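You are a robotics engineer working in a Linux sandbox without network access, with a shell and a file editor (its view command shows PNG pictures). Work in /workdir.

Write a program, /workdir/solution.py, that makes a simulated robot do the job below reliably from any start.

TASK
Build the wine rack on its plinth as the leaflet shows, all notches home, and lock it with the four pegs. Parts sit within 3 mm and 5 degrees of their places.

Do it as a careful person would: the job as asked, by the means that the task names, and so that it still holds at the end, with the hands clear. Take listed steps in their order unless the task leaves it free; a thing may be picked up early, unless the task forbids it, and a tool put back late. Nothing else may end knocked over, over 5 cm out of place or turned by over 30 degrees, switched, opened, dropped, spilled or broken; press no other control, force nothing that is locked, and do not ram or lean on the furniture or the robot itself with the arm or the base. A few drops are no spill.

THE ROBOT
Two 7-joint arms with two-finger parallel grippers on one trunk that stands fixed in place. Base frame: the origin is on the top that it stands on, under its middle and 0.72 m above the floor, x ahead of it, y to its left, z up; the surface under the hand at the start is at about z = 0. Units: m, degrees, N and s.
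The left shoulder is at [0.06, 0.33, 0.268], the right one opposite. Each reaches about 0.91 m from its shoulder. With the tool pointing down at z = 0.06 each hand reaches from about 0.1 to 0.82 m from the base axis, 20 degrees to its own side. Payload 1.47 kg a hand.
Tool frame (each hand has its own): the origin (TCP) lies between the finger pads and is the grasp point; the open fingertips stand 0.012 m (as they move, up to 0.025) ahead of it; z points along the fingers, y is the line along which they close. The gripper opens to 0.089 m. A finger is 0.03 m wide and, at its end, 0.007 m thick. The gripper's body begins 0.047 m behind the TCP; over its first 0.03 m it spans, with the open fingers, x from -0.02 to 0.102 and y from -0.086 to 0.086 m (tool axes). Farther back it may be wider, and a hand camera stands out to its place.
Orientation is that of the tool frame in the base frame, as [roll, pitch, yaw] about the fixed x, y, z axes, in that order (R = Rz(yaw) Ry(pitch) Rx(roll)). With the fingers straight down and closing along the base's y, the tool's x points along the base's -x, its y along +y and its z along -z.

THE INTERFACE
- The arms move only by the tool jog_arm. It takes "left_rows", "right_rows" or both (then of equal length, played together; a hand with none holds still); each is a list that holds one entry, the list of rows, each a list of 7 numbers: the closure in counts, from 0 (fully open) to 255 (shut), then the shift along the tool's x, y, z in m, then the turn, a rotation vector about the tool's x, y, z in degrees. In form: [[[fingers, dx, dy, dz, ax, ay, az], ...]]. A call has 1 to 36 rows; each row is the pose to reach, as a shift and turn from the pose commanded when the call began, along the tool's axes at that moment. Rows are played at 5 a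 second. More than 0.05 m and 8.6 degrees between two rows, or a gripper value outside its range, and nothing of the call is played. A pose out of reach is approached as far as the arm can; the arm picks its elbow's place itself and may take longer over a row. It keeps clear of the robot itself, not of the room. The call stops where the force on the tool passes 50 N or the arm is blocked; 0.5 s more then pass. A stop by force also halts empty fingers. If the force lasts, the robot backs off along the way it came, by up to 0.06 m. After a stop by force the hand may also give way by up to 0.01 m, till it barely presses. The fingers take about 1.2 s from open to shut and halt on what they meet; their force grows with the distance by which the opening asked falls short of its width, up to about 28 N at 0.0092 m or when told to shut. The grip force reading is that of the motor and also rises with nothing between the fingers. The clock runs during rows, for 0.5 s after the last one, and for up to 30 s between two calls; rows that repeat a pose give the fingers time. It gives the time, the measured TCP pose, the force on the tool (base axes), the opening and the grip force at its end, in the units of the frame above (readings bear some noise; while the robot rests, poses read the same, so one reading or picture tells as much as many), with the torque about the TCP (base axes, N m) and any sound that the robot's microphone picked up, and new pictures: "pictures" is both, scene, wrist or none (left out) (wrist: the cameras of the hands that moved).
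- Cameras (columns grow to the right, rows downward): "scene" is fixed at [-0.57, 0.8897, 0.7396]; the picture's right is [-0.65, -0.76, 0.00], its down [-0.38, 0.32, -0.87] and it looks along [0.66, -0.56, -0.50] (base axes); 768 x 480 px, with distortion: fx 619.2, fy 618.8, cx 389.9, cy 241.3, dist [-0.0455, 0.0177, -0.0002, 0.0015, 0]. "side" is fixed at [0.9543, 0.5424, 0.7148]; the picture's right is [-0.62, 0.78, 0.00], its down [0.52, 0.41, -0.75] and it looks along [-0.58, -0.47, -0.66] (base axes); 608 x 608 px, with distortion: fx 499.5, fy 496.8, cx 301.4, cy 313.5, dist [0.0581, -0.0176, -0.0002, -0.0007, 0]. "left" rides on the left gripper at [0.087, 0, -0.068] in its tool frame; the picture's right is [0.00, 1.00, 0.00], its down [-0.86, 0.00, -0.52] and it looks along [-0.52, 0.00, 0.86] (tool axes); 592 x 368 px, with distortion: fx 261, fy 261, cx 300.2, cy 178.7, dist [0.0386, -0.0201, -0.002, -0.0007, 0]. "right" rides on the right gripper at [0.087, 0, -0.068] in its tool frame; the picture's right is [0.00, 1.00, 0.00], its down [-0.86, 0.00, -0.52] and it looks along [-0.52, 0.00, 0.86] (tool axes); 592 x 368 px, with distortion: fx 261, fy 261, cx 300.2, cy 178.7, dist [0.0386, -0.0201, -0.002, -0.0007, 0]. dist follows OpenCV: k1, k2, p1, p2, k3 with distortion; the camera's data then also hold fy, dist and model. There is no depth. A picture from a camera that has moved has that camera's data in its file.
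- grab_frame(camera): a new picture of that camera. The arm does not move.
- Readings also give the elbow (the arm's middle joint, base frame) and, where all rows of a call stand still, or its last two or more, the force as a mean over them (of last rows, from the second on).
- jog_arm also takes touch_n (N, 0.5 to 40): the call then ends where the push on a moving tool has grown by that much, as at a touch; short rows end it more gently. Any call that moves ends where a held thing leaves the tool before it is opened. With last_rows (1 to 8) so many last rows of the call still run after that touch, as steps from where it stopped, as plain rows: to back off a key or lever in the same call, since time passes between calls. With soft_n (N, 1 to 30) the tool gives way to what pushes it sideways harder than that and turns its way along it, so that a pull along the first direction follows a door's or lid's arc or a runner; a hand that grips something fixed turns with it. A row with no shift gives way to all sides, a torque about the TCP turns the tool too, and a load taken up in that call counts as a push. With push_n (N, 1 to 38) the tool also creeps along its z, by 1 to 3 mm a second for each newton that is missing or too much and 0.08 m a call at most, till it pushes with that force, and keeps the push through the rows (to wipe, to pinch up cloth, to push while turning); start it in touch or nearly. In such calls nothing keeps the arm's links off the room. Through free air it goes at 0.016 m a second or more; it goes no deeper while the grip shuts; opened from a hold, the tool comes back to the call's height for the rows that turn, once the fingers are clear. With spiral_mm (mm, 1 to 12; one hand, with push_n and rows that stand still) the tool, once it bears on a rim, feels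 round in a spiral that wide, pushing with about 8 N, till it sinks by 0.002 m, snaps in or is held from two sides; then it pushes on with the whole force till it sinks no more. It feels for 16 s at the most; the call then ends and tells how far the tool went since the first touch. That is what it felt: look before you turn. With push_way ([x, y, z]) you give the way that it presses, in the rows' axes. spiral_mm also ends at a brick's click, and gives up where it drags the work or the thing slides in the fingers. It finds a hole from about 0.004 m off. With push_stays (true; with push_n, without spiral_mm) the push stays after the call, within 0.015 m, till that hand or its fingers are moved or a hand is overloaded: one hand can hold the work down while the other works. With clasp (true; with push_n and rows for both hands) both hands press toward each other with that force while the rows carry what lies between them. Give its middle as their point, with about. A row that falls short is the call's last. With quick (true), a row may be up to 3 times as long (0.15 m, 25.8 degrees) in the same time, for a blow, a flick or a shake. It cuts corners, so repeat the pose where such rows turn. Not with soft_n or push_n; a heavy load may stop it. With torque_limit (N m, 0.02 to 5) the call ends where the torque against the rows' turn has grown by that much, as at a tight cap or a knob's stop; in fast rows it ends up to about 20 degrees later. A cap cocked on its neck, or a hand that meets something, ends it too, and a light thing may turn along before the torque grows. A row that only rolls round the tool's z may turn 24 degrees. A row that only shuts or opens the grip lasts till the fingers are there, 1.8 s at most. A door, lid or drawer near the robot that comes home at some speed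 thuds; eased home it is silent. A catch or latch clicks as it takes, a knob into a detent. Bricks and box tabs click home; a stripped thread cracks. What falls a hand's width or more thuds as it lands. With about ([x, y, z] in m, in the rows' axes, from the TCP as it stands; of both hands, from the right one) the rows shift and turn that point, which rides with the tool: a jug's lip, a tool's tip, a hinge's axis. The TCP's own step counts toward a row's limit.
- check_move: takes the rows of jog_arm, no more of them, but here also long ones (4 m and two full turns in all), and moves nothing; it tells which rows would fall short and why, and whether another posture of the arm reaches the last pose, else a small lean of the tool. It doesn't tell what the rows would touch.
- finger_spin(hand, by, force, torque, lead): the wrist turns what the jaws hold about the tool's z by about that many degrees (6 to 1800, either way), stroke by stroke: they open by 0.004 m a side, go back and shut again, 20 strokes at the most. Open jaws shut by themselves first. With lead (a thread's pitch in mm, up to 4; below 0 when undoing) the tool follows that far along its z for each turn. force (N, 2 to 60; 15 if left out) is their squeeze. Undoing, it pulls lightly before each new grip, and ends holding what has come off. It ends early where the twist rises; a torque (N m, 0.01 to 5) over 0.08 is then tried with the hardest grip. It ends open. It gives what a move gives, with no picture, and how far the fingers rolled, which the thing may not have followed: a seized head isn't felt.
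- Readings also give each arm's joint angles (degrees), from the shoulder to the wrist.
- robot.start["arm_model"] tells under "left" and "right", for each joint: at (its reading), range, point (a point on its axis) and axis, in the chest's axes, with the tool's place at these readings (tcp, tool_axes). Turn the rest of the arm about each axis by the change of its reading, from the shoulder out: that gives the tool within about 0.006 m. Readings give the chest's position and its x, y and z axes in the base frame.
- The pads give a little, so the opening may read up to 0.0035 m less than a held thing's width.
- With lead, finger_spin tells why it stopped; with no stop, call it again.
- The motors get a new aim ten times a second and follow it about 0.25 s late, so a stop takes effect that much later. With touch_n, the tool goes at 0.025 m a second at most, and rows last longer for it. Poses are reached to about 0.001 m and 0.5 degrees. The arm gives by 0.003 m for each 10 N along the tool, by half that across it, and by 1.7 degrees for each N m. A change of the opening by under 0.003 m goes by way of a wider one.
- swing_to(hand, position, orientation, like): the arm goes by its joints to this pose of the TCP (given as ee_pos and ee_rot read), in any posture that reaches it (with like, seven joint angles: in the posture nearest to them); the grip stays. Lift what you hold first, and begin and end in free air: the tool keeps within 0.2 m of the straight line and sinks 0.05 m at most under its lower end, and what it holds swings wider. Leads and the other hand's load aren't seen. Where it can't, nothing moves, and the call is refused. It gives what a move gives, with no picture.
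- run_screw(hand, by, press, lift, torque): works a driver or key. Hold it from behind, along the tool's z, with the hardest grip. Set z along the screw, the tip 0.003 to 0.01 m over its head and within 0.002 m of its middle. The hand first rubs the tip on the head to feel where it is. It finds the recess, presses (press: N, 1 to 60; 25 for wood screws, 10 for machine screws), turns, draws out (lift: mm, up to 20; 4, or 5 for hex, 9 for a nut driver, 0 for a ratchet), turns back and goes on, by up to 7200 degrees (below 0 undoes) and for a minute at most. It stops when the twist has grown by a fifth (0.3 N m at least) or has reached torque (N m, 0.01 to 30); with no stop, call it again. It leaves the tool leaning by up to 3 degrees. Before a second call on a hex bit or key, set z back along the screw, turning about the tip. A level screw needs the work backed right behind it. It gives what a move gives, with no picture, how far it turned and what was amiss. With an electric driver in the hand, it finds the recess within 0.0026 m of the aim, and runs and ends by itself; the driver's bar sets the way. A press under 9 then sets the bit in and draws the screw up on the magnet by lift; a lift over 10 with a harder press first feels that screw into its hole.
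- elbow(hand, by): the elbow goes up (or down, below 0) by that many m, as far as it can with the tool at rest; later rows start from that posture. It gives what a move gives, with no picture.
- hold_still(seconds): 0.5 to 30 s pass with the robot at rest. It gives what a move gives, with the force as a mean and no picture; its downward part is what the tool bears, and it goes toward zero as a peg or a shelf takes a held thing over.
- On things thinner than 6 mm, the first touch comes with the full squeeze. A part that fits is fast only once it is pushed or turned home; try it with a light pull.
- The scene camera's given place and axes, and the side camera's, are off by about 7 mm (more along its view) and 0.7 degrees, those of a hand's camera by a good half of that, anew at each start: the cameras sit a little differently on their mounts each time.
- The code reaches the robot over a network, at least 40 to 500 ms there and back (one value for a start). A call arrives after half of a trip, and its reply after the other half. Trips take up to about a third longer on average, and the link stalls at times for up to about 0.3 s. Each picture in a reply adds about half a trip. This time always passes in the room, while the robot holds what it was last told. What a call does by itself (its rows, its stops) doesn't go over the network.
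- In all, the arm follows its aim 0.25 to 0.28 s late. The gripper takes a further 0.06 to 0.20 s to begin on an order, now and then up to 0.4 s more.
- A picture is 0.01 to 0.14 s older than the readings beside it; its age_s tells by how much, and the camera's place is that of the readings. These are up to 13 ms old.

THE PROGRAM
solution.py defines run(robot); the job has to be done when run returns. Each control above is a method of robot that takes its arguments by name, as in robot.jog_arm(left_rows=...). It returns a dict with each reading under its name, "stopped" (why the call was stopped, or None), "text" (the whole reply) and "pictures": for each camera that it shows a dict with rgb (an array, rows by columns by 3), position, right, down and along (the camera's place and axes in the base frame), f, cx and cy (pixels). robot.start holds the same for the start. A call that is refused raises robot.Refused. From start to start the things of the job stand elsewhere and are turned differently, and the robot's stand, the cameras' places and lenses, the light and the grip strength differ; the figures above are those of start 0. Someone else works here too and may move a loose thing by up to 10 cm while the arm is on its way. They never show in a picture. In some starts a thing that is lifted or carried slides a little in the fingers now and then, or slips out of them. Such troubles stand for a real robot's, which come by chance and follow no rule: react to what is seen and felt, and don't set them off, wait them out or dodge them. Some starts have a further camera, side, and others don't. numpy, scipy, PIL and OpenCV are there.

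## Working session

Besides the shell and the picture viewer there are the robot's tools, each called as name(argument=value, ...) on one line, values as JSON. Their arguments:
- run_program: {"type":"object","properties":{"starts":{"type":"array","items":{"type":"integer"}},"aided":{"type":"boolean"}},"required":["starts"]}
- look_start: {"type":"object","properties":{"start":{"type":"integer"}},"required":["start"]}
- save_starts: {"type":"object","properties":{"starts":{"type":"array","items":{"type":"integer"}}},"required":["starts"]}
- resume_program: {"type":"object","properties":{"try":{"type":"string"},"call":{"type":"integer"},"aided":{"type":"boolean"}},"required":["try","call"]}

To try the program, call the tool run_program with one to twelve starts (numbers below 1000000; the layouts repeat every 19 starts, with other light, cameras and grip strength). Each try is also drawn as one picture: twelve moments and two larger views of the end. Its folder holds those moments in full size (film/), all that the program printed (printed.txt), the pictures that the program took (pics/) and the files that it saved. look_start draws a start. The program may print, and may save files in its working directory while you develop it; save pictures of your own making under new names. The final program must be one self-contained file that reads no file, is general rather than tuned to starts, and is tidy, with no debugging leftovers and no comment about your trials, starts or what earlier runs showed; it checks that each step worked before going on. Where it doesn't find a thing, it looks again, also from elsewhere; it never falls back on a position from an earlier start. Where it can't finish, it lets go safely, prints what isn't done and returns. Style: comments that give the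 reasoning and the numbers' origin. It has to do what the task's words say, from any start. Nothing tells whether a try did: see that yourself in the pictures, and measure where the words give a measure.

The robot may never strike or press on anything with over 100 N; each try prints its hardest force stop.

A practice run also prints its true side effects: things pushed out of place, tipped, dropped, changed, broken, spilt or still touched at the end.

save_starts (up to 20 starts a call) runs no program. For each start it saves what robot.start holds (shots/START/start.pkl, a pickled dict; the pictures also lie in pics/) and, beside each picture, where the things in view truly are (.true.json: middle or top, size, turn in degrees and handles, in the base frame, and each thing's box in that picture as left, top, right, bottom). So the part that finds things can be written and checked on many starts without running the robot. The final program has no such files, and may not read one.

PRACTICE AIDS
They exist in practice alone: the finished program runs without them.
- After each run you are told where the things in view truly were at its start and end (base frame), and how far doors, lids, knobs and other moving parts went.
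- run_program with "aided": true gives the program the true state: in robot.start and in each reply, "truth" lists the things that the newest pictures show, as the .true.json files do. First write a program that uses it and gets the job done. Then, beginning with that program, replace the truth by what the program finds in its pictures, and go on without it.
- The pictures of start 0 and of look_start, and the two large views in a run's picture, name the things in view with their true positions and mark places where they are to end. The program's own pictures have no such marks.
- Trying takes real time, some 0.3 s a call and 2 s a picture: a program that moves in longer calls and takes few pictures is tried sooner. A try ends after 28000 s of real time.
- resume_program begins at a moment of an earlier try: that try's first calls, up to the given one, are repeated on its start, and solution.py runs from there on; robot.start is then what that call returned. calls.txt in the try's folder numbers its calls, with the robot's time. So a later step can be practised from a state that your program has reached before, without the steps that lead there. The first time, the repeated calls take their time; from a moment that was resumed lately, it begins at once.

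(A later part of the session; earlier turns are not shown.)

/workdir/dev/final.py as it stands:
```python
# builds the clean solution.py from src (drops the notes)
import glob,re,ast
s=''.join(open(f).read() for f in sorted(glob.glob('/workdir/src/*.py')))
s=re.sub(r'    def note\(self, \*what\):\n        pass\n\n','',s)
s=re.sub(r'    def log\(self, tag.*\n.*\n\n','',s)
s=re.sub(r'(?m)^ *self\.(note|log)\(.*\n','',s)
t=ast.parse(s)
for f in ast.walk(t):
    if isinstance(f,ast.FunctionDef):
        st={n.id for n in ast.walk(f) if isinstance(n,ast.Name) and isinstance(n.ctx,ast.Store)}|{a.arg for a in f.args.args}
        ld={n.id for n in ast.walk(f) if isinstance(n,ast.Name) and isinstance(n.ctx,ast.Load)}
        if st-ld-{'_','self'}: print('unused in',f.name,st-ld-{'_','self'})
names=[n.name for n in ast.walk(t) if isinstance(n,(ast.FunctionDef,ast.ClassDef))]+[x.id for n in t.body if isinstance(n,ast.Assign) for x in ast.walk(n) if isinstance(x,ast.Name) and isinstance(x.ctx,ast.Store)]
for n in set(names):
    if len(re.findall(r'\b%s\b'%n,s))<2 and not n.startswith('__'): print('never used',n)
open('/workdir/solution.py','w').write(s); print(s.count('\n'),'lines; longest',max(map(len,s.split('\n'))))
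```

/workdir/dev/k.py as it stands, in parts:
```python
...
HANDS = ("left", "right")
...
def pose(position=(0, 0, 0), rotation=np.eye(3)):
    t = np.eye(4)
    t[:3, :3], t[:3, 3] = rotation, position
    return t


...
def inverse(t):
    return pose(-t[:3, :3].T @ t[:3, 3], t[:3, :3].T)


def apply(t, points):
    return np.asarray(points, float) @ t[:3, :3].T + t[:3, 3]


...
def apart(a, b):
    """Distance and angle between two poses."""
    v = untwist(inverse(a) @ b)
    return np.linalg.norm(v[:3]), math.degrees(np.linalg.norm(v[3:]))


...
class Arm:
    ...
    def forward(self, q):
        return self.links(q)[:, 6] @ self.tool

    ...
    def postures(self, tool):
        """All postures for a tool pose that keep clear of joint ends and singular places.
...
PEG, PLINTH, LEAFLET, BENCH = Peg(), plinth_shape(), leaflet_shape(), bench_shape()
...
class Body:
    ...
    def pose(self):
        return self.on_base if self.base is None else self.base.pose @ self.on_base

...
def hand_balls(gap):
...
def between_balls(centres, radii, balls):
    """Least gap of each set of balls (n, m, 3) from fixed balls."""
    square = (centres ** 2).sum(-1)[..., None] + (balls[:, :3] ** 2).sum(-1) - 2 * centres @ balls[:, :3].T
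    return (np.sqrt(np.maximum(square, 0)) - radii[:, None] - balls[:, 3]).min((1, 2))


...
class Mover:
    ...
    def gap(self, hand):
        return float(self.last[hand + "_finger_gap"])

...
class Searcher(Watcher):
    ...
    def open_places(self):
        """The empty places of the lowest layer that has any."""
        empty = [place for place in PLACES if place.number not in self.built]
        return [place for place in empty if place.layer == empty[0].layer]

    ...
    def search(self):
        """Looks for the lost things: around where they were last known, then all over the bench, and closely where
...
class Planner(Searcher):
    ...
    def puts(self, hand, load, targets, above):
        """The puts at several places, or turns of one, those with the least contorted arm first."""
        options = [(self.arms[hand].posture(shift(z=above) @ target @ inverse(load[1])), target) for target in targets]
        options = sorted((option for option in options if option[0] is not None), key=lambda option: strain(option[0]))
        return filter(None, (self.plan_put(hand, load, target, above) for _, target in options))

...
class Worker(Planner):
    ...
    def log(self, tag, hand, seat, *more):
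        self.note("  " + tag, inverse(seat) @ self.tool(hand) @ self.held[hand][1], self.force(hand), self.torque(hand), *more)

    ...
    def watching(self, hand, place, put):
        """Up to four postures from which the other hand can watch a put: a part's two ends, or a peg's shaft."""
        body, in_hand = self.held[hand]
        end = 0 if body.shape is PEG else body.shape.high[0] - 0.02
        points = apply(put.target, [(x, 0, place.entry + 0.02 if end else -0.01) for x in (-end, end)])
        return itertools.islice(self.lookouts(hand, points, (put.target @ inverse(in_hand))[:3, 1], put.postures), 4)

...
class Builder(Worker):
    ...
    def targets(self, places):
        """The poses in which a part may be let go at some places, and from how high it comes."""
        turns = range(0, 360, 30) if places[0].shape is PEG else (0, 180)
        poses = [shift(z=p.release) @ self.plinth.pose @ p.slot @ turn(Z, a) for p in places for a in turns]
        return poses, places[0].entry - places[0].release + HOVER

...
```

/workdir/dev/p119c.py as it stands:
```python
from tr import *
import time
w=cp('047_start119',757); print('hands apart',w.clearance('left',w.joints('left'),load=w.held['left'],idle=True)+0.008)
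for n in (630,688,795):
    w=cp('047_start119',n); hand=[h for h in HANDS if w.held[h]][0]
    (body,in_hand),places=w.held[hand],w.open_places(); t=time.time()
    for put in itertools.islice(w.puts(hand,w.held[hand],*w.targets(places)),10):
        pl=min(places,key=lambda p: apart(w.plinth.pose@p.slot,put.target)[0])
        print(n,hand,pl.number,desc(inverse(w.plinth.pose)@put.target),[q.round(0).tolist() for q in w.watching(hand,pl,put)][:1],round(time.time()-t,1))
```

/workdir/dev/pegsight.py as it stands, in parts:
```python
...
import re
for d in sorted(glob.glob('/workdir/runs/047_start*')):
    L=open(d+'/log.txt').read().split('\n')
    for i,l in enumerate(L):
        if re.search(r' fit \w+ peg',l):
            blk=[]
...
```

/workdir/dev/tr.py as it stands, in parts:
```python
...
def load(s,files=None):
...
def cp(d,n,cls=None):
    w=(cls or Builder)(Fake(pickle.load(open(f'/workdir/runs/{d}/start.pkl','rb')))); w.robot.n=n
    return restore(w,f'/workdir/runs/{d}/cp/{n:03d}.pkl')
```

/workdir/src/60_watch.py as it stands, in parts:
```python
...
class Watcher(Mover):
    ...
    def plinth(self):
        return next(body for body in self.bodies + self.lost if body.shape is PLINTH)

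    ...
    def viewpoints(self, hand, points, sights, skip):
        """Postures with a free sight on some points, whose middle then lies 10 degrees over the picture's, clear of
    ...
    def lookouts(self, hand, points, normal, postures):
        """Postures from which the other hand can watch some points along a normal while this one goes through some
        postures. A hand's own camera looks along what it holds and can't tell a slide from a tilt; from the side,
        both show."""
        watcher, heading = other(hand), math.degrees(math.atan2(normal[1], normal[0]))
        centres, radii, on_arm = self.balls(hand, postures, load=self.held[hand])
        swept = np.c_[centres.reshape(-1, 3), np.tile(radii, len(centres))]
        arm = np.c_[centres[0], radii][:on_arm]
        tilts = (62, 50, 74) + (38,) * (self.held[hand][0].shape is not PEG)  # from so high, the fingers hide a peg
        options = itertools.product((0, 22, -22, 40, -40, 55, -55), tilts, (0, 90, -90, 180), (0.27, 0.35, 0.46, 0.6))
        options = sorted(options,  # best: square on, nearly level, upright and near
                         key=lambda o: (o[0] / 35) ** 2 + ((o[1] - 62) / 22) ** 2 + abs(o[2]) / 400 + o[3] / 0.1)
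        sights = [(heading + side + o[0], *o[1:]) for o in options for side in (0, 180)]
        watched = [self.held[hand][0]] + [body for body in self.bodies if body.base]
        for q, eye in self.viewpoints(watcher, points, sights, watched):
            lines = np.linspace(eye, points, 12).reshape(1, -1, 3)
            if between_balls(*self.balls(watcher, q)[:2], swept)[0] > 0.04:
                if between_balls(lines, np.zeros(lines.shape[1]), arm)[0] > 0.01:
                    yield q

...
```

```bash
cd /workdir; cp src_047/60_watch.py src/60_watch.py; python3 - <<'E'
def sub(f,a,b):
    s=open(f).read(); assert s.count(a)==1,(f,a,s.count(a)); open(f,'w').write(s.replace(a,b))
sub('src/60_watch.py','''        watched = [self.held[hand][0]] + [body for body in self.bodies if body.base]
        for q, eye in self.viewpoints(watcher, points, sights, watched):
            lines = np.linspace(eye, points, 12).reshape(1, -1, 3)
''','''        (load, in_hand), tool = self.held[hand], self.arms[hand].forward(postures[0])[0]
        for q, eye in self.viewpoints(watcher, points, sights, [load] + [body for body in self.bodies if body.base]):
            if load.shape is PEG:  # it is so small that the hand which holds it may hide all of its shaft
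                line = np.linspace(apply(inverse(tool), eye), apply(in_hand, -0.03 * Z), 60)
                if between_balls(line[None], np.zeros(60), hand_balls(self.gap(hand)))[0] < 0.005:
                    continue
            lines = np.linspace(eye, points, 12).reshape(1, -1, 3)
''')
E
cat src/[0-8]*.py > dev/k.py; cd dev; python3 p119c.py; cat > pegwatch.py <<'E'
from tr import *
import re
for d in sorted(glob.glob('/workdir/runs/047_start*')):
    out=[]
    for l in open(d+'/log.txt'):
        if re.search(r' fit \w+ peg',l):
            n=int(l.split()[1][1:]); w=cp(os.path.basename(d),n); hand=[h for h in HANDS if w.held[h]][0]; places=w.open_places()
            for i,put in enumerate(itertools.islice(w.puts(hand,w.held[hand],*w.targets(places)),10)):
                pl=min(places,key=lambda p: apart(w.plinth.pose@p.slot,put.target)[0])
                k=len(list(w.watching(hand,pl,put)))
                if k: out.append((i,k)); break
            else: out.append(None)
    print(d[-3:],out)
E
python3 pegwatch.py
```

```text
hands apart [-0.00308307]
630 right 16 (148.0 -65.0 311.0 | -0.00 0.00 -60.00) [] 1.6
630 right 16 (148.0 -65.0 311.0 | 0.00 0.00 -30.00) [[-11.0, 51.0, -0.0, 39.0, 68.0, 136.0, -23.0]] 2.3
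630 right 16 (148.0 -65.0 311.0 | 0.00 0.00 150.00) [[-8.0, -26.0, -0.0, 134.0, 58.0, 100.0, -37.0]] 2.4
630 right 17 (148.0 65.0 311.0 | -0.00 0.00 -60.00) [[-5.0, 13.0, -0.0, 76.0, 51.0, 109.0, -30.0]] 2.8
630 right 17 (148.0 65.0 311.0 | 0.00 0.00 150.00) [[-4.0, 39.0, -0.0, 73.0, 65.0, 124.0, -123.0]] 2.8
630 right 17 (148.0 65.0 311.0 | 0.00 0.00 120.00) [[3.0, 43.0, 0.0, 49.0, 56.0, 125.0, -33.0]] 2.9
630 right 16 (148.0 -65.0 311.0 | 0.00 0.00 120.00) [[11.0, 51.0, 0.0, 53.0, 60.0, 140.0, -122.0]] 2.9
630 right 17 (148.0 65.0 311.0 | -0.00 0.00 90.00) [[92.0, -6.0, 0.0, 116.0, -59.0, 97.0, -165.0]] 3.0
688 left 17 (148.0 65.0 311.0 | 0.00 0.00 150.00) [] 0.8
795 left 17 (148.0 65.1 311.0 | -0.00 0.00 -60.00) [[-8.0, 29.0, -0.0, 89.0, 64.0, 119.0, -127.0]] 0.0
795 left 17 (148.0 65.1 311.0 | 0.00 0.00 150.00) [] 0.9
795 left 17 (148.0 65.1 311.0 | 0.00 0.00 -30.00) [[92.0, -19.0, 0.0, 129.0, -63.0, 89.0, 33.0]] 1.0
108 [(0, 4), (0, 4), (0, 4), (0, 4)]
110 [(0, 4), (0, 4), (0, 4), (0, 4)]
114 [(0, 4), (0, 4), (0, 4), (0, 4)]
117 [(0, 4), (0, 4), (0, 4), (0, 4)]
119 [(0, 4), (0, 4), (1, 4), None, (0, 4)]
121 [(0, 4), (0, 4), (0, 4), (0, 4)]
122 [(0, 4), (0, 4), (0, 4), (0, 4)]
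125 [(0, 4), (0, 4), (0, 4), (0, 4)]
126 [(0, 4), (0, 4), (0, 4), (0, 4), (0, 4)]
127 [(0, 4), (0, 4), (0, 4), (0, 4)]
129 [(0, 4), (0, 4), (0, 4), (0, 4)]
130 [(0, 3), (0, 4), (0, 4), (0, 4)]
```

```bash
cd /workdir; python3 dev/final.py; cp solution.py dev/final_048.py; cp -r src src_048; grep -n "note(\|self.log\|truth\|open(\|pickle" solution.py; python3 -c "import solution"
```

```text
2824 lines; longest 120
```

run_program(starts=[131,132,133,134,135,136,137,138,139,140,141,142])

```text
start 131: the program ran to its end; ended at 1216 s after 709 calls; force stops 0; side effects: none; picture: runs/048_start131/film.png
truly, at the start (base frame, m): rack plinth middle [0.513, -0.281, 0.011], turned 157.0 degrees; notched runner middle [0.216, -0.565, 0.021], turned -90.0 degrees; notched runner middle [0.142, -0.537, 0.015], turned -80.0 degrees; scalloped rail middle [0.224, 0.14, 0.028], turned -90.0 degrees; scalloped rail middle [0.266, 0.14, 0.028], turned -90.0 degrees; side panel middle [0.469, -0.487, 0.059], turned 0.0 degrees; side panel middle [0.469, -0.539, 0.059], turned 0.0 degrees; scalloped rail middle [0.308, 0.14, 0.028], turned -90.0 degrees; scalloped rail middle [0.35, 0.14, 0.028], turned -90.0 degrees; side panel middle [0.469, -0.591, 0.059], turned 0.0 degrees; side panel middle [0.469, -0.643, 0.059], turned 0.0 degrees; scalloped rail middle [0.392, 0.14, 0.028], turned -90.0 degrees; scalloped rail middle [0.434, 0.14, 0.028], turned -90.0 degrees; dark top bar middle [0.3, -0.565, 0.023], turned -90.0 degrees; dark top bar middle [0.611, -0.695, 0.017], turned -6.0 degrees; locking peg middle [0.165, -0.314, 0.007], turned 44.0 degrees
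truly, at the end (base frame, m): rack plinth middle [0.513, -0.281, 0.011], turned 157.0 degrees; notched runner middle [0.649, -0.34, 0.028], turned 67.0 degrees; notched runner middle [0.377, -0.223, 0.028], turned 67.0 degrees; scalloped rail middle [0.487, -0.341, 0.26], turned 157.0 degrees; scalloped rail middle [0.539, -0.221, 0.26], turned 157.0 degrees; side panel middle [0.377, -0.222, 0.206], turned 67.0 degrees; side panel middle [0.649, -0.339, 0.098], turned 67.0 degrees; scalloped rail middle [0.488, -0.34, 0.152], turned -23.0 degrees; scalloped rail middle [0.539, -0.221, 0.152], turned -23.0 degrees; side panel middle [0.649, -0.339, 0.206], turned -113.0 degrees; side panel middle [0.377, -0.222, 0.098], turned -113.0 degrees; scalloped rail middle [0.539, -0.221, 0.044], turned -23.0 degrees; scalloped rail middle [0.488, -0.341, 0.044], turned -23.0 degrees; dark top bar middle [0.649, -0.34, 0.278], turned 67.0 degrees; dark top bar middle [0.377, -0.223, 0.278], turned 67.0 degrees; locking peg middle [0.403, -0.162, 0.282], turned -7.0 degrees
The rack is built and pegged.

start 132: the program ran to its end; ended at 1399 s after 781 calls; force stops 0; side effects: none; picture: runs/048_start132/film.png
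truly, at the start (base frame, m): rack plinth middle [0.443, -0.165, 0.011], turned -168.0 degrees; notched runner middle [0.839, 0.154, 0.015], turned 135.0 degrees; notched runner middle [0.692, 0.115, 0.021], turned 90.0 degrees; scalloped rail middle [0.726, -0.59, 0.028], turned 90.0 degrees; scalloped rail middle [0.684, -0.59, 0.028], turned 90.0 degrees; side panel middle [0.481, 0.037, 0.059], turned 180.0 degrees; side panel middle [0.481, 0.089, 0.059], turned 180.0 degrees; scalloped rail middle [0.642, -0.59, 0.028], turned 90.0 degrees; scalloped rail middle [0.872, -0.462, 0.022], turned -111.0 degrees; side panel middle [0.481, 0.141, 0.059], turned 180.0 degrees; side panel middle [0.481, 0.193, 0.059], turned 180.0 degrees; scalloped rail middle [0.558, -0.59, 0.028], turned 90.0 degrees; scalloped rail middle [0.476, -0.568, 0.022], turned 94.0 degrees; dark top bar middle [0.65, 0.115, 0.023], turned 90.0 degrees; dark top bar middle [0.615, 0.26, 0.017], turned 160.0 degrees; locking peg middle [0.685, -0.062, 0.007], turned 33.0 degrees
truly, at the end (base frame, m): rack plinth middle [0.443, -0.165, 0.011], turned -168.0 degrees; notched runner middle [0.588, -0.135, 0.028], turned 102.0 degrees; notched runner middle [0.298, -0.195, 0.028], turned 102.0 degrees; scalloped rail middle [0.429, -0.102, 0.152], turned 12.0 degrees; scalloped rail middle [0.456, -0.229, 0.152], turned 12.0 degrees; side panel middle [0.588, -0.135, 0.098], turned 102.0 degrees; side panel middle [0.587, -0.135, 0.206], turned 102.0 degrees; scalloped rail middle [0.429, -0.102, 0.26], turned 12.0 degrees; scalloped rail middle [0.456, -0.229, 0.26], turned -168.0 degrees; side panel middle [0.298, -0.196, 0.206], turned 102.0 degrees; side panel middle [0.298,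 -0.196, 0.098], turned 102.0 degrees; scalloped rail middle [0.429, -0.101, 0.044], turned 12.0 degrees; scalloped rail middle [0.456, -0.229, 0.044], turned 12.0 degrees; dark top bar middle [0.297, -0.195, 0.278], turned -78.0 degrees; dark top bar middle [0.587, -0.135, 0.278], turned -78.0 degrees; locking peg middle [0.601, -0.198, 0.282], turned 177.0 degrees
Setback: the runner at (0.839, 0.154, 0.056) slipped out of the left hand
Setback: no free way for the right arm
Setback: the top bar at (0.614, 0.260, 0.061) slipped out of the left hand
Setback: the top bar at (0.298, -0.198, 0.278) is not where it was
The rack is built and pegged.

start 133: the program ran to its end; ended at 1254 s after 697 calls; force stops 0; side effects: none; picture: runs/048_start133/film.png
truly, at the start (base frame, m): rack plinth middle [0.38, -0.03, 0.011], turned -90.0 degrees; notched runner middle [0.057, -0.163, 0.015], turned -91.0 degrees; notched runner middle [0.332, -0.564, 0.015], turned 158.0 degrees; scalloped rail middle [0.18, 0.304, 0.022], turned -89.0 degrees; scalloped rail middle [0.266, 0.34, 0.028], turned -90.0 degrees; side panel middle [0.469, -0.287, 0.059], turned 0.0 degrees; side panel middle [0.469, -0.339, 0.059], turned 0.0 degrees; scalloped rail middle [0.308, 0.34, 0.028], turned -90.0 degrees; scalloped rail middle [0.35, 0.34, 0.028], turned -90.0 degrees; side panel middle [0.469, -0.391, 0.059], turned 0.0 degrees; side panel middle [0.469, -0.443, 0.059], turned 0.0 degrees; scalloped rail middle [0.392, 0.34, 0.028], turned -90.0 degrees; scalloped rail middle [0.434, 0.34, 0.028], turned -90.0 degrees; dark top bar middle [0.3, -0.365, 0.023], turned -90.0 degrees; dark top bar middle [0.342, -0.365, 0.023], turned -90.0 degrees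; locking peg middle [0.089, 0.177, 0.007], turned 160.0 degrees
truly, at the end (base frame, m): rack plinth middle [0.38, -0.03, 0.011], turned -90.0 degrees; notched runner middle [0.38, -0.178, 0.028], turned 0.0 degrees; notched runner middle [0.379, 0.118, 0.028], turned -180.0 degrees; scalloped rail middle [0.315, -0.029, 0.26], turned 90.0 degrees; scalloped rail middle [0.314, -0.029, 0.152], turned -90.0 degrees; side panel middle [0.379, 0.119, 0.206], turned 0.0 degrees; side panel middle [0.38, -0.177, 0.098], turned 0.0 degrees; scalloped rail middle [0.444, -0.029, 0.152], turned -90.0 degrees; scalloped rail middle [0.314, -0.029, 0.044], turned -90.0 degrees; side panel middle [0.381, -0.177, 0.206], turned 0.0 degrees; side panel middle [0.379, 0.119, 0.098], turned 0.0 degrees; scalloped rail middle [0.445, -0.029, 0.044], turned 90.0 degrees; scalloped rail middle [0.445, -0.028, 0.26], turned 90.0 degrees; dark top bar middle [0.381, -0.177, 0.278], turned 1.0 degrees; dark top bar middle [0.379, 0.119, 0.278], turned -179.0 degrees; locking peg middle [0.446, -0.176, 0.282], turned -165.0 degrees
Setback: no free way for the right arm
The rack is built and pegged.

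start 134: the program ran to its end; ended at 963 s after 634 calls; force stops 0; side effects: none; picture: runs/048_start134/film.png
truly, at the start (base frame, m): rack plinth middle [0.415, 0.192, 0.011], turned -14.0 degrees; notched runner middle [0.73, 0.398, 0.015], turned 91.0 degrees; notched runner middle [0.545, 0.62, 0.015], turned 173.0 degrees; scalloped rail middle [0.676, -0.24, 0.028], turned 90.0 degrees; scalloped rail middle [0.804, -0.172, 0.022], turned -109.0 degrees; side panel middle [0.431, 0.387, 0.059], turned 180.0 degrees; side panel middle [0.431, 0.439, 0.059], turned 180.0 degrees; scalloped rail middle [0.592, -0.24, 0.028], turned 90.0 degrees; scalloped rail middle [0.55, -0.24, 0.028], turned 90.0 degrees; side panel middle [0.431, 0.491, 0.059], turned 180.0 degrees; side panel middle [0.431, 0.543, 0.059], turned 180.0 degrees; scalloped rail middle [0.508, -0.24, 0.028], turned 90.0 degrees; scalloped rail middle [0.466, -0.24, 0.028], turned 90.0 degrees; dark top bar middle [0.6, 0.465, 0.023], turned 90.0 degrees; dark top bar middle [0.826, 0.239, 0.017], turned -105.0 degrees; locking peg middle [0.393, -0.01, 0.007], turned 137.0 degrees
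truly, at the end (base frame, m): rack plinth middle [0.415, 0.192, 0.011], turned -14.0 degrees; notched runner middle [0.558, 0.156, 0.028], turned 76.0 degrees; notched runner middle [0.271, 0.228, 0.028], turned 76.0 degrees; scalloped rail middle [0.398, 0.128, 0.152], turned -14.0 degrees; scalloped rail middle [0.431, 0.254, 0.26], turned 166.0 degrees; side panel middle [0.558, 0.155, 0.206], turned 76.0 degrees; side panel middle [0.271, 0.228, 0.206], turned 76.0 degrees; scalloped rail middle [0.399, 0.129, 0.26], turned 166.0 degrees; scalloped rail middle [0.431, 0.254, 0.152], turned 166.0 degrees; side panel middle [0.271, 0.228, 0.098], turned -104.0 degrees; side panel middle [0.558, 0.155, 0.098], turned 76.0 degrees; scalloped rail middle [0.398, 0.129, 0.044], turned -14.0 degrees; scalloped rail middle [0.431, 0.255, 0.044], turned -14.0 degrees; dark top bar middle [0.272, 0.228, 0.278], turned -104.0 degrees; dark top bar middle [0.558, 0.155, 0.278], turned 75.0 degrees; locking peg middle [0.542, 0.092, 0.282], turned -167.0 degrees
Setback: the rail at (0.592, -0.241, 0.070) slipped out of the right hand
The rack is built and pegged.

start 135: the program ran to its end; ended at 1375 s after 741 calls; force stops 0; side effects: none; picture: runs/048_start135/film.png
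truly, at the start (base frame, m): rack plinth middle [0.488, -0.18, 0.011], turned -155.0 degrees; notched runner middle [0.096, -0.549, 0.015], turned 62.0 degrees; notched runner middle [0.153, -0.331, 0.015], turned 100.0 degrees; scalloped rail middle [0.224, 0.24, 0.028], turned -90.0 degrees; scalloped rail middle [0.266, 0.24, 0.028], turned -90.0 degrees; side panel middle [0.469, -0.387, 0.059], turned 0.0 degrees; side panel middle [0.469, -0.439, 0.059], turned 0.0 degrees; scalloped rail middle [0.308, 0.24, 0.028], turned -90.0 degrees; scalloped rail middle [0.35, 0.24, 0.028], turned -90.0 degrees; side panel middle [0.469, -0.491, 0.059], turned 0.0 degrees; side panel middle [0.469, -0.543, 0.059], turned 0.0 degrees; scalloped rail middle [0.392, 0.24, 0.028], turned -90.0 degrees; scalloped rail middle [0.434, 0.24, 0.028], turned -90.0 degrees; dark top bar middle [0.3, -0.465, 0.023], turned -90.0 degrees; dark top bar middle [0.384, -0.663, 0.017], turned -157.0 degrees; locking peg middle [0.157, 0.086, 0.007], turned -17.0 degrees
truly, at the end (base frame, m): rack plinth middle [0.488, -0.18, 0.011], turned -155.0 degrees; notched runner middle [0.622, -0.118, 0.028], turned 115.0 degrees; notched runner middle [0.353, -0.242, 0.028], turned -65.0 degrees; scalloped rail middle [0.46, -0.121, 0.26], turned -155.0 degrees; scalloped rail middle [0.515, -0.239, 0.26], turned -155.0 degrees; side panel middle [0.621, -0.117, 0.098], turned 115.0 degrees; side panel middle [0.621, -0.117, 0.206], turned 115.0 degrees; scalloped rail middle [0.514, -0.238, 0.152], turned -155.0 degrees; scalloped rail middle [0.46, -0.121, 0.044], turned -155.0 degrees; side panel middle [0.353, -0.242, 0.206], turned 115.0 degrees; side panel middle [0.353, -0.242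, 0.098], turned 115.0 degrees; scalloped rail middle [0.515, -0.239, 0.044], turned 25.0 degrees; scalloped rail middle [0.46, -0.12, 0.152], turned -155.0 degrees; dark top bar middle [0.353, -0.242, 0.278], turned -65.0 degrees; dark top bar middle [0.622, -0.118, 0.278], turned -65.0 degrees; locking peg middle [0.326, -0.184, 0.282], turned 10.0 degrees
Setback: the side panel at (0.597, -0.358, 0.270) slipped out of the right hand
The rack is built and pegged.

start 136: the program ran to its end; ended at 1046 s after 699 calls; force stops 0; side effects: none; picture: runs/048_start136/film.png
truly, at the start (base frame, m): rack plinth middle [0.468, 0.179, 0.011], turned -164.0 degrees; notched runner middle [0.122, -0.039, 0.015], turned 97.0 degrees; notched runner middle [0.358, -0.383, 0.015], turned 47.0 degrees; scalloped rail middle [0.224, 0.54, 0.028], turned -90.0 degrees; scalloped rail middle [0.266, 0.54, 0.028], turned -90.0 degrees; side panel middle [0.469, -0.087, 0.059], turned 0.0 degrees; side panel middle [0.469, -0.139, 0.059], turned 0.0 degrees; scalloped rail middle [0.308, 0.54, 0.028], turned -90.0 degrees; scalloped rail middle [0.124, 0.605, 0.022], turned -82.0 degrees; side panel middle [0.469, -0.191, 0.059], turned 0.0 degrees; side panel middle [0.469, -0.243, 0.059], turned 0.0 degrees; scalloped rail middle [0.392, 0.54, 0.028], turned -90.0 degrees; scalloped rail middle [0.434, 0.54, 0.028], turned -90.0 degrees; dark top bar middle [0.3, -0.165, 0.023], turned -90.0 degrees; dark top bar middle [0.342, -0.165, 0.023], turned -90.0 degrees; locking peg middle [0.344, -0.014, 0.007], turned -6.0 degrees
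truly, at the end (base frame, m): rack plinth middle [0.468, 0.179, 0.011], turned -164.0 degrees; notched runner middle [0.611, 0.219, 0.028], turned 106.0 degrees; notched runner middle [0.327, 0.138, 0.028], turned 106.0 degrees; scalloped rail middle [0.451, 0.241, 0.26], turned -164.0 degrees; scalloped rail middle [0.451, 0.24, 0.152], turned 16.0 degrees; side panel middle [0.327, 0.137, 0.206], turned -74.0 degrees; side panel middle [0.611, 0.22, 0.206], turned -74.0 degrees; scalloped rail middle [0.488, 0.116, 0.152], turned 16.0 degrees; scalloped rail middle [0.487, 0.116, 0.26], turned 16.0 degrees; side panel middle [0.612, 0.219, 0.098], turned 106.0 degrees; side panel middle [0.327, 0.137, 0.098], turned -74.0 degrees; scalloped rail middle [0.451, 0.241, 0.044], turned 16.0 degrees; scalloped rail middle [0.487, 0.116, 0.044], turned 16.0 degrees; dark top bar middle [0.327, 0.137, 0.278], turned -73.0 degrees; dark top bar middle [0.611, 0.22, 0.278], turned -73.0 degrees; locking peg middle [0.593, 0.283, 0.282], turned -29.0 degrees
Setback: the top bar at (0.612, 0.217, 0.278) is not where it was
The rack is built and pegged.

start 137: the program ran to its end; ended at 1027 s after 648 calls; force stops 0; side effects: none; picture: runs/048_start137/film.png
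truly, at the start (base frame, m): rack plinth middle [0.464, -0.048, 0.011], turned -28.0 degrees; notched runner middle [0.475, -0.527, 0.015], turned 163.0 degrees; notched runner middle [0.094, -0.243, 0.015], turned -168.0 degrees; scalloped rail middle [0.204, 0.284, 0.029], turned -95.0 degrees; scalloped rail middle [0.266, 0.34, 0.028], turned -90.0 degrees; side panel middle [0.469, -0.287, 0.059], turned 0.0 degrees; side panel middle [0.469, -0.339, 0.059], turned 0.0 degrees; scalloped rail middle [0.308, 0.34, 0.028], turned -90.0 degrees; scalloped rail middle [0.35, 0.34, 0.028], turned -90.0 degrees; side panel middle [0.469, -0.391, 0.059], turned 0.0 degrees; side panel middle [0.469, -0.443, 0.059], turned 0.0 degrees; scalloped rail middle [0.392, 0.34, 0.028], turned -90.0 degrees; scalloped rail middle [0.434, 0.34, 0.028], turned -90.0 degrees; dark top bar middle [0.3, -0.365, 0.023], turned -90.0 degrees; dark top bar middle [0.196, -0.496, 0.017], turned -30.0 degrees; locking peg middle [0.479, 0.172, 0.007], turned -22.0 degrees
truly, at the end (base frame, m): rack plinth middle [0.464, -0.048, 0.011], turned -28.0 degrees; notched runner middle [0.594, -0.117, 0.028], turned 62.0 degrees; notched runner middle [0.333, 0.022, 0.028], turned -118.0 degrees; scalloped rail middle [0.494, 0.01, 0.26], turned -28.0 degrees; scalloped rail middle [0.433, -0.105, 0.26], turned -28.0 degrees; side panel middle [0.333, 0.023, 0.206], turned 62.0 degrees; side panel middle [0.333, 0.022, 0.098], turned 62.0 degrees; scalloped rail middle [0.433, -0.105, 0.152], turned -28.0 degrees; scalloped rail middle [0.494, 0.01, 0.152], turned 152.0 degrees; side panel middle [0.594, -0.117, 0.206], turned 62.0 degrees; side panel middle [0.594, -0.117, 0.098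], turned -118.0 degrees; scalloped rail middle [0.432, -0.105, 0.044], turned -28.0 degrees; scalloped rail middle [0.494, 0.009, 0.044], turned -28.0 degrees; dark top bar middle [0.333, 0.022, 0.278], turned 62.0 degrees; dark top bar middle [0.594, -0.118, 0.278], turned -118.0 degrees; locking peg middle [0.625, -0.06, 0.282], turned -13.0 degrees
Setback: the rail at (0.204, 0.284, 0.029) is caught on something
The rack is built and pegged.

start 138: the program ran to its end; ended at 1970 s after 1095 calls; force stops 0; side effects: slot peg on the floor; picture: runs/048_start138/film.png
truly, at the start (base frame, m): rack plinth middle [0.363, 0.14, 0.011], turned -90.0 degrees; notched runner middle [0.566, -0.305, 0.015], turned -177.0 degrees; notched runner middle [0.258, -0.165, 0.021], turned -90.0 degrees; scalloped rail middle [0.224, 0.54, 0.028], turned -90.0 degrees; scalloped rail middle [0.266, 0.54, 0.028], turned -90.0 degrees; side panel middle [0.469, -0.087, 0.059], turned 0.0 degrees; side panel middle [0.469, -0.139, 0.059], turned 0.0 degrees; scalloped rail middle [0.308, 0.54, 0.028], turned -90.0 degrees; scalloped rail middle [0.35, 0.54, 0.028], turned -90.0 degrees; side panel middle [0.469, -0.191, 0.059], turned 0.0 degrees; side panel middle [0.469, -0.243, 0.059], turned 0.0 degrees; scalloped rail middle [0.392, 0.54, 0.028], turned -90.0 degrees; scalloped rail middle [0.434, 0.54, 0.028], turned -90.0 degrees; dark top bar middle [0.3, -0.165, 0.023], turned -90.0 degrees; dark top bar middle [0.123, -0.085, 0.017], turned 96.0 degrees; locking peg middle [0.015, 0.443, 0.007], turned 50.0 degrees
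truly, at the end (base frame, m): rack plinth middle [0.363, 0.14, 0.011], turned -90.0 degrees; notched runner middle [0.364, 0.289, 0.028], turned 0.0 degrees; notched runner middle [0.362, -0.007, 0.028], turned 0.0 degrees; scalloped rail middle [0.3, 0.14, 0.26], turned 90.0 degrees; scalloped rail middle [0.43, 0.139, 0.26], turned 90.0 degrees; side panel middle [0.363, -0.008, 0.098], turned 0.0 degrees; side panel middle [0.365, 0.288, 0.098], turned 0.0 degrees; scalloped rail middle [0.429, 0.139, 0.152], turned -90.0 degrees; scalloped rail middle [0.299, 0.14, 0.152], turned 90.0 degrees; side panel middle [0.364, -0.009, 0.206], turned 180.0 degrees; side panel middle [0.365, 0.287, 0.206], turned 0.0 degrees; scalloped rail middle [0.428, 0.14, 0.044], turned -90.0 degrees; scalloped rail middle [0.298, 0.141, 0.044], turned 90.0 degrees; dark top bar middle [0.366, 0.287, 0.278], turned 180.0 degrees; dark top bar middle [0.364, -0.009, 0.278], turned 180.0 degrees; locking peg middle [0.429, -0.009, 0.282], turned -44.0 degrees
Setback: the side panel at (0.469, -0.190, 0.157) slipped out of the left hand
Setback: the rail at (0.350, 0.539, 0.076) slipped out of the left hand
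Setback: the rail at (0.498, 0.385, 0.380) slipped out of the left hand
Setback: the top bar at (0.213, -0.095, 0.335) slipped out of the left hand
Setback: no free way for the left arm
Setback: the peg at (0.078, 0.123, 0.246) slipped out of the left hand
Setback: not found: peg
Setback: no way to bring a peg to its place
Stopped: not found: peg
Not built in: 1 x peg

start 139: the program ran to its end; ended at 1038 s after 651 calls; force stops 0; side effects: none; picture: runs/048_start139/film.png
truly, at the start (base frame, m): rack plinth middle [0.536, 0.134, 0.011], turned -175.0 degrees; notched runner middle [0.867, 0.416, 0.018], turned -36.0 degrees; notched runner middle [0.717, 0.607, 0.015], turned 6.0 degrees; scalloped rail middle [0.776, -0.24, 0.028], turned 90.0 degrees; scalloped rail middle [0.734, -0.24, 0.028], turned 90.0 degrees; side panel middle [0.531, 0.387, 0.059], turned 180.0 degrees; side panel middle [0.531, 0.439, 0.059], turned 180.0 degrees; scalloped rail middle [0.692, -0.24, 0.028], turned 90.0 degrees; scalloped rail middle [0.65, -0.24, 0.028], turned 90.0 degrees; side panel middle [0.531, 0.491, 0.059], turned 180.0 degrees; side panel middle [0.531, 0.543, 0.059], turned 180.0 degrees; scalloped rail middle [0.608, -0.24, 0.028], turned 90.0 degrees; scalloped rail middle [0.566, -0.24, 0.028], turned 90.0 degrees; dark top bar middle [0.7, 0.465, 0.023], turned 90.0 degrees; dark top bar middle [0.528, 0.316, 0.017], turned 8.0 degrees; locking peg middle [0.754, 0.267, 0.007], turned -163.0 degrees
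truly, at the end (base frame, m): rack plinth middle [0.536, 0.134, 0.011], turned -175.0 degrees; notched runner middle [0.389, 0.121, 0.028], turned -85.0 degrees; notched runner middle [0.684, 0.147, 0.028], turned -85.0 degrees; scalloped rail middle [0.531, 0.199, 0.044], turned 5.0 degrees; scalloped rail middle [0.531, 0.2, 0.152], turned -175.0 degrees; side panel middle [0.389, 0.122, 0.206], turned 95.0 degrees; side panel middle [0.389, 0.121, 0.098], turned -85.0 degrees; scalloped rail middle [0.542, 0.07, 0.26], turned -175.0 degrees; scalloped rail middle [0.531, 0.199, 0.26], turned -175.0 degrees; side panel middle [0.684, 0.148, 0.206], turned -85.0 degrees; side panel middle [0.684, 0.148, 0.098], turned 95.0 degrees; scalloped rail middle [0.542, 0.07, 0.152], turned 5.0 degrees; scalloped rail middle [0.542, 0.07, 0.044], turned 5.0 degrees; dark top bar middle [0.39, 0.121, 0.278], turned 95.0 degrees; dark top bar middle [0.684, 0.148, 0.278], turned 95.0 degrees; locking peg middle [0.679, 0.212, 0.282], turned 140.0 degrees
Setback: the top bar at (0.684, 0.147, 0.278) is not where it was
The rack is built and pegged.

start 140: the program ran to its end; ended at 983 s after 647 calls; force stops 0; side effects: none; picture: runs/048_start140/film.png
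truly, at the start (base frame, m): rack plinth middle [0.51, 0.142, 0.011], turned 92.0 degrees; notched runner middle [0.73, 0.455, 0.02], turned -177.0 degrees; notched runner middle [0.824, 0.255, 0.015], turned 121.0 degrees; scalloped rail middle [0.676, -0.24, 0.028], turned 90.0 degrees; scalloped rail middle [0.634, -0.24, 0.028], turned 90.0 degrees; side panel middle [0.431, 0.387, 0.059], turned 180.0 degrees; side panel middle [0.431, 0.439, 0.059], turned 180.0 degrees; scalloped rail middle [0.592, -0.24, 0.028], turned 90.0 degrees; scalloped rail middle [0.55, -0.24, 0.028], turned 90.0 degrees; side panel middle [0.431, 0.491, 0.059], turned 180.0 degrees; side panel middle [0.431, 0.543, 0.059], turned 180.0 degrees; scalloped rail middle [0.508, -0.24, 0.028], turned 90.0 degrees; scalloped rail middle [0.466, -0.24, 0.028], turned 90.0 degrees; dark top bar middle [0.6, 0.465, 0.023], turned 90.0 degrees; dark top bar middle [0.649, 0.633, 0.017], turned 177.0 degrees; locking peg middle [0.802, -0.203, 0.007], turned -134.0 degrees
truly, at the end (base frame, m): rack plinth middle [0.51, 0.142, 0.011], turned 92.0 degrees; notched runner middle [0.515, -0.007, 0.028], turned -178.0 degrees; notched runner middle [0.504, 0.289, 0.028], turned 2.0 degrees; scalloped rail middle [0.445, 0.139, 0.26], turned -88.0 degrees; scalloped rail middle [0.445, 0.139, 0.152], turned -88.0 degrees; side panel middle [0.515, -0.006, 0.098], turned -178.0 degrees; side panel middle [0.505, 0.289, 0.206], turned -178.0 degrees; scalloped rail middle [0.574, 0.144, 0.044], turned 92.0 degrees; scalloped rail middle [0.444, 0.139, 0.044], turned -88.0 degrees; side panel middle [0.514, -0.007, 0.206], turned -178.0 degrees; side panel middle [0.504, 0.289, 0.098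], turned -178.0 degrees; scalloped rail middle [0.575, 0.144, 0.26], turned 92.0 degrees; scalloped rail middle [0.575, 0.144, 0.152], turned -88.0 degrees; dark top bar middle [0.505, 0.289, 0.278], turned 2.0 degrees; dark top bar middle [0.514, -0.006, 0.278], turned -178.0 degrees; locking peg middle [0.45, -0.009, 0.282], turned 49.0 degrees
Setback: the runner at (0.517, -0.006, 0.049) slipped out of the left hand
The rack is built and pegged.

start 141: the program ran to its end; ended at 1289 s after 714 calls; force stops 0; side effects: none; picture: runs/048_start141/film.png
truly, at the start (base frame, m): rack plinth middle [0.544, 0.135, 0.011], turned 92.0 degrees; notched runner middle [0.842, 0.315, 0.015], turned 101.0 degrees; notched runner middle [0.741, 0.463, 0.015], turned 80.0 degrees; scalloped rail middle [0.814, -0.218, 0.022], turned 53.0 degrees; scalloped rail middle [0.634, -0.24, 0.028], turned 90.0 degrees; side panel middle [0.431, 0.387, 0.059], turned 180.0 degrees; side panel middle [0.431, 0.439, 0.059], turned 180.0 degrees; scalloped rail middle [0.592, -0.24, 0.028], turned 90.0 degrees; scalloped rail middle [0.55, -0.24, 0.028], turned 90.0 degrees; side panel middle [0.431, 0.491, 0.059], turned 180.0 degrees; side panel middle [0.431, 0.543, 0.059], turned 180.0 degrees; scalloped rail middle [0.508, -0.24, 0.028], turned 90.0 degrees; scalloped rail middle [0.466, -0.24, 0.028], turned 90.0 degrees; dark top bar middle [0.6, 0.465, 0.023], turned 90.0 degrees; dark top bar middle [0.376, 0.676, 0.017], turned 160.0 degrees; locking peg middle [0.787, 0.102, 0.007], turned -17.0 degrees
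truly, at the end (base frame, m): rack plinth middle [0.544, 0.135, 0.011], turned 92.0 degrees; notched runner middle [0.549, -0.013, 0.028], turned 2.0 degrees; notched runner middle [0.538, 0.283, 0.028], turned -178.0 degrees; scalloped rail middle [0.609, 0.136, 0.26], turned 92.0 degrees; scalloped rail middle [0.479, 0.132, 0.26], turned -88.0 degrees; side panel middle [0.549, -0.014, 0.098], turned -178.0 degrees; side panel middle [0.538, 0.282, 0.206], turned -178.0 degrees; scalloped rail middle [0.608, 0.136, 0.152], turned 92.0 degrees; scalloped rail middle [0.478, 0.132, 0.152], turned 92.0 degrees; side panel middle [0.55, -0.014, 0.206], turned -178.0 degrees; side panel middle [0.538, 0.282, 0.098], turned -178.0 degrees; scalloped rail middle [0.478, 0.132, 0.044], turned 92.0 degrees; scalloped rail middle [0.608, 0.137, 0.044], turned -88.0 degrees; dark top bar middle [0.549, -0.013, 0.278], turned 2.0 degrees; dark top bar middle [0.538, 0.282, 0.278], turned 2.0 degrees; locking peg middle [0.474, 0.28, 0.282], turned -88.0 degrees
The rack is built and pegged.

start 142: the program ran to its end; ended at 1028 s after 629 calls; force stops 0; side effects: none; picture: runs/048_start142/film.png
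truly, at the start (base frame, m): rack plinth middle [0.32, 0.161, 0.011], turned -95.0 degrees; notched runner middle [0.642, 0.527, 0.02], turned -90.0 degrees; notched runner middle [0.576, 0.171, 0.015], turned 11.0 degrees; scalloped rail middle [0.676, -0.24, 0.028], turned 90.0 degrees; scalloped rail middle [0.819, -0.152, 0.022], turned 112.0 degrees; side panel middle [0.431, 0.387, 0.059], turned 180.0 degrees; side panel middle [0.431, 0.439, 0.059], turned 180.0 degrees; scalloped rail middle [0.592, -0.24, 0.028], turned 90.0 degrees; scalloped rail middle [0.55, -0.24, 0.028], turned 90.0 degrees; side panel middle [0.431, 0.491, 0.059], turned 180.0 degrees; side panel middle [0.431, 0.543, 0.059], turned 180.0 degrees; scalloped rail middle [0.414, -0.303, 0.022], turned -89.0 degrees; scalloped rail middle [0.466, -0.24, 0.028], turned 90.0 degrees; dark top bar middle [0.817, 0.308, 0.017], turned -77.0 degrees; dark top bar middle [0.557, 0.531, 0.022], turned 92.0 degrees; locking peg middle [0.659, 0.296, 0.007], turned -22.0 degrees
truly, at the end (base frame, m): rack plinth middle [0.321, 0.162, 0.011], turned -95.0 degrees; notched runner middle [0.307, 0.015, 0.028], turned 175.0 degrees; notched runner middle [0.334, 0.31, 0.028], turned -5.0 degrees; scalloped rail middle [0.256, 0.168, 0.152], turned 85.0 degrees; scalloped rail middle [0.386, 0.157, 0.26], turned 85.0 degrees; side panel middle [0.307, 0.015, 0.206], turned -5.0 degrees; side panel middle [0.334, 0.31, 0.098], turned 175.0 degrees; scalloped rail middle [0.256, 0.168, 0.044], turned 85.0 degrees; scalloped rail middle [0.385, 0.156, 0.152], turned 85.0 degrees; side panel middle [0.334, 0.31, 0.206], turned 175.0 degrees; side panel middle [0.308, 0.015, 0.098], turned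 175.0 degrees; scalloped rail middle [0.256, 0.169, 0.26], turned 85.0 degrees; scalloped rail middle [0.386, 0.156, 0.044], turned -95.0 degrees; dark top bar middle [0.308, 0.016, 0.278], turned -5.0 degrees; dark top bar middle [0.334, 0.31, 0.278], turned 175.0 degrees; locking peg middle [0.27, 0.317, 0.282], turned -50.0 degrees
The rack is built and pegged.
```

```bash
cd /workdir; sed -n 1,25p dev/offsets.py | cut -c1-220; ls runs/048_start131 runs/048_start131/film
```

```text
"""Offsets of the parts from their places on the plinth, from true end positions (mm, rounded to 1)."""
import numpy as np
def report(name, plinth, layers):
    # the plinth's yaw is taken from the runners and lowest rails, which its grooves hold within 0.5 mm
    p=np.array(plinth,float); L=[None if l is None else np.array(l,float).reshape(2,2) for l in layers]
    first=next(l for l in L[0::2] if l is not None)
    u=first[1]-first[0]; u/=np.linalg.norm(u); v=np.array([-u[1],u[0]])
    out=[]; worst=0
    for k,l in enumerate(L):
        if l is None: out.append('     --    '); continue
        q=np.c_[(l-p)@u,(l-p)@v]
        nominal=np.c_[np.zeros(2),65*np.sign(q[:,1])] if k%2 else np.c_[148*np.sign(q[:,0]),np.zeros(2)]
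        d=q-nominal; worst=max(worst,np.linalg.norm(d,axis=1).max())
        out.append('(%+.1f,%+.1f)'%tuple(d.mean(0)))
    print(name,' '.join(out),'top %.1f worst part %.1f'%(np.linalg.norm(d.mean(0)),worst))
if __name__=='__main__':
  D={107:((542,134),[(537,-14,548,282),(478,136,608,132),(537,-14,548,282),(478,136,608,131),(538,-15,549,281),(479,136,609,131),(539,-15,549,281)]),
  108:((399,133),[(402,-15,398,281),(465,134,335,132),(402,-15,398,281),(466,133,336,131),(403,-16,399,280),(466,133,336,131),(403,-16,400,280)]),
  109:((404,146),[(270,84,538,208),(377,205,431,87),(270,84,538,209),(377,205,432,87),(270,84,538,208),(377,205,432,87),(270,84,539,208)]),
  110:((508,-204),[(360,-200,656,-206),(510,-138,507,-268),(361,-200,657,-205),(510,-137,507,-267),(360,-199,656,-204),(509,-137,507,-267),(360,-200,656,-204)]),
  111:((536,150),[(536,2,536,298),(471,150,601,150),(536,1,536,298),(471,149,601,150),(536,1,536,297),(471,149,601,150),(536,2,535,298)]),
  112:((513,-281),[(377,-223,649,-341),(539,-222,487,-341),(378,-222,649,-341),(540,-222,487,-341),(378,-222,649,-341),(539,-222,488,-341),(378,-223,649,-341)]),
  113:((443,-164),[(298,-194,588,-134),(456,-227,430,-100),(298,-193,588,-133),(456,-227,430,-99),(298,-193,588,-133),(456,-226,429,-99),(298,-192,588,-132)]),
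  114:((380,-30),[(380,-178,380,118),(445,-29,315,-30),(381,-177,380,119),(445,-29,315,-29),(381,-176,380,120),(445,-28,315,-29),(381,-176,380,120)]),
  115:((415,192),[(272,228,558,155),(399,129,431,255),(272,229,559,155),(400,129,431,255),(272,228,559,155),(400,128,432,254),(273,228,560,155)]),
runs/048_start131:
calls.txt
film
film.png
pics
printed.txt
solution.py

runs/048_start131/film:
00_0s.png
01_35s.png
02_89s.png
03_127s.png
04_184s.png
05_287s.png
06_402s.png
07_616s.png
08_721s.png
09_844s.png
10_1046s.png
11_1216s.png
```

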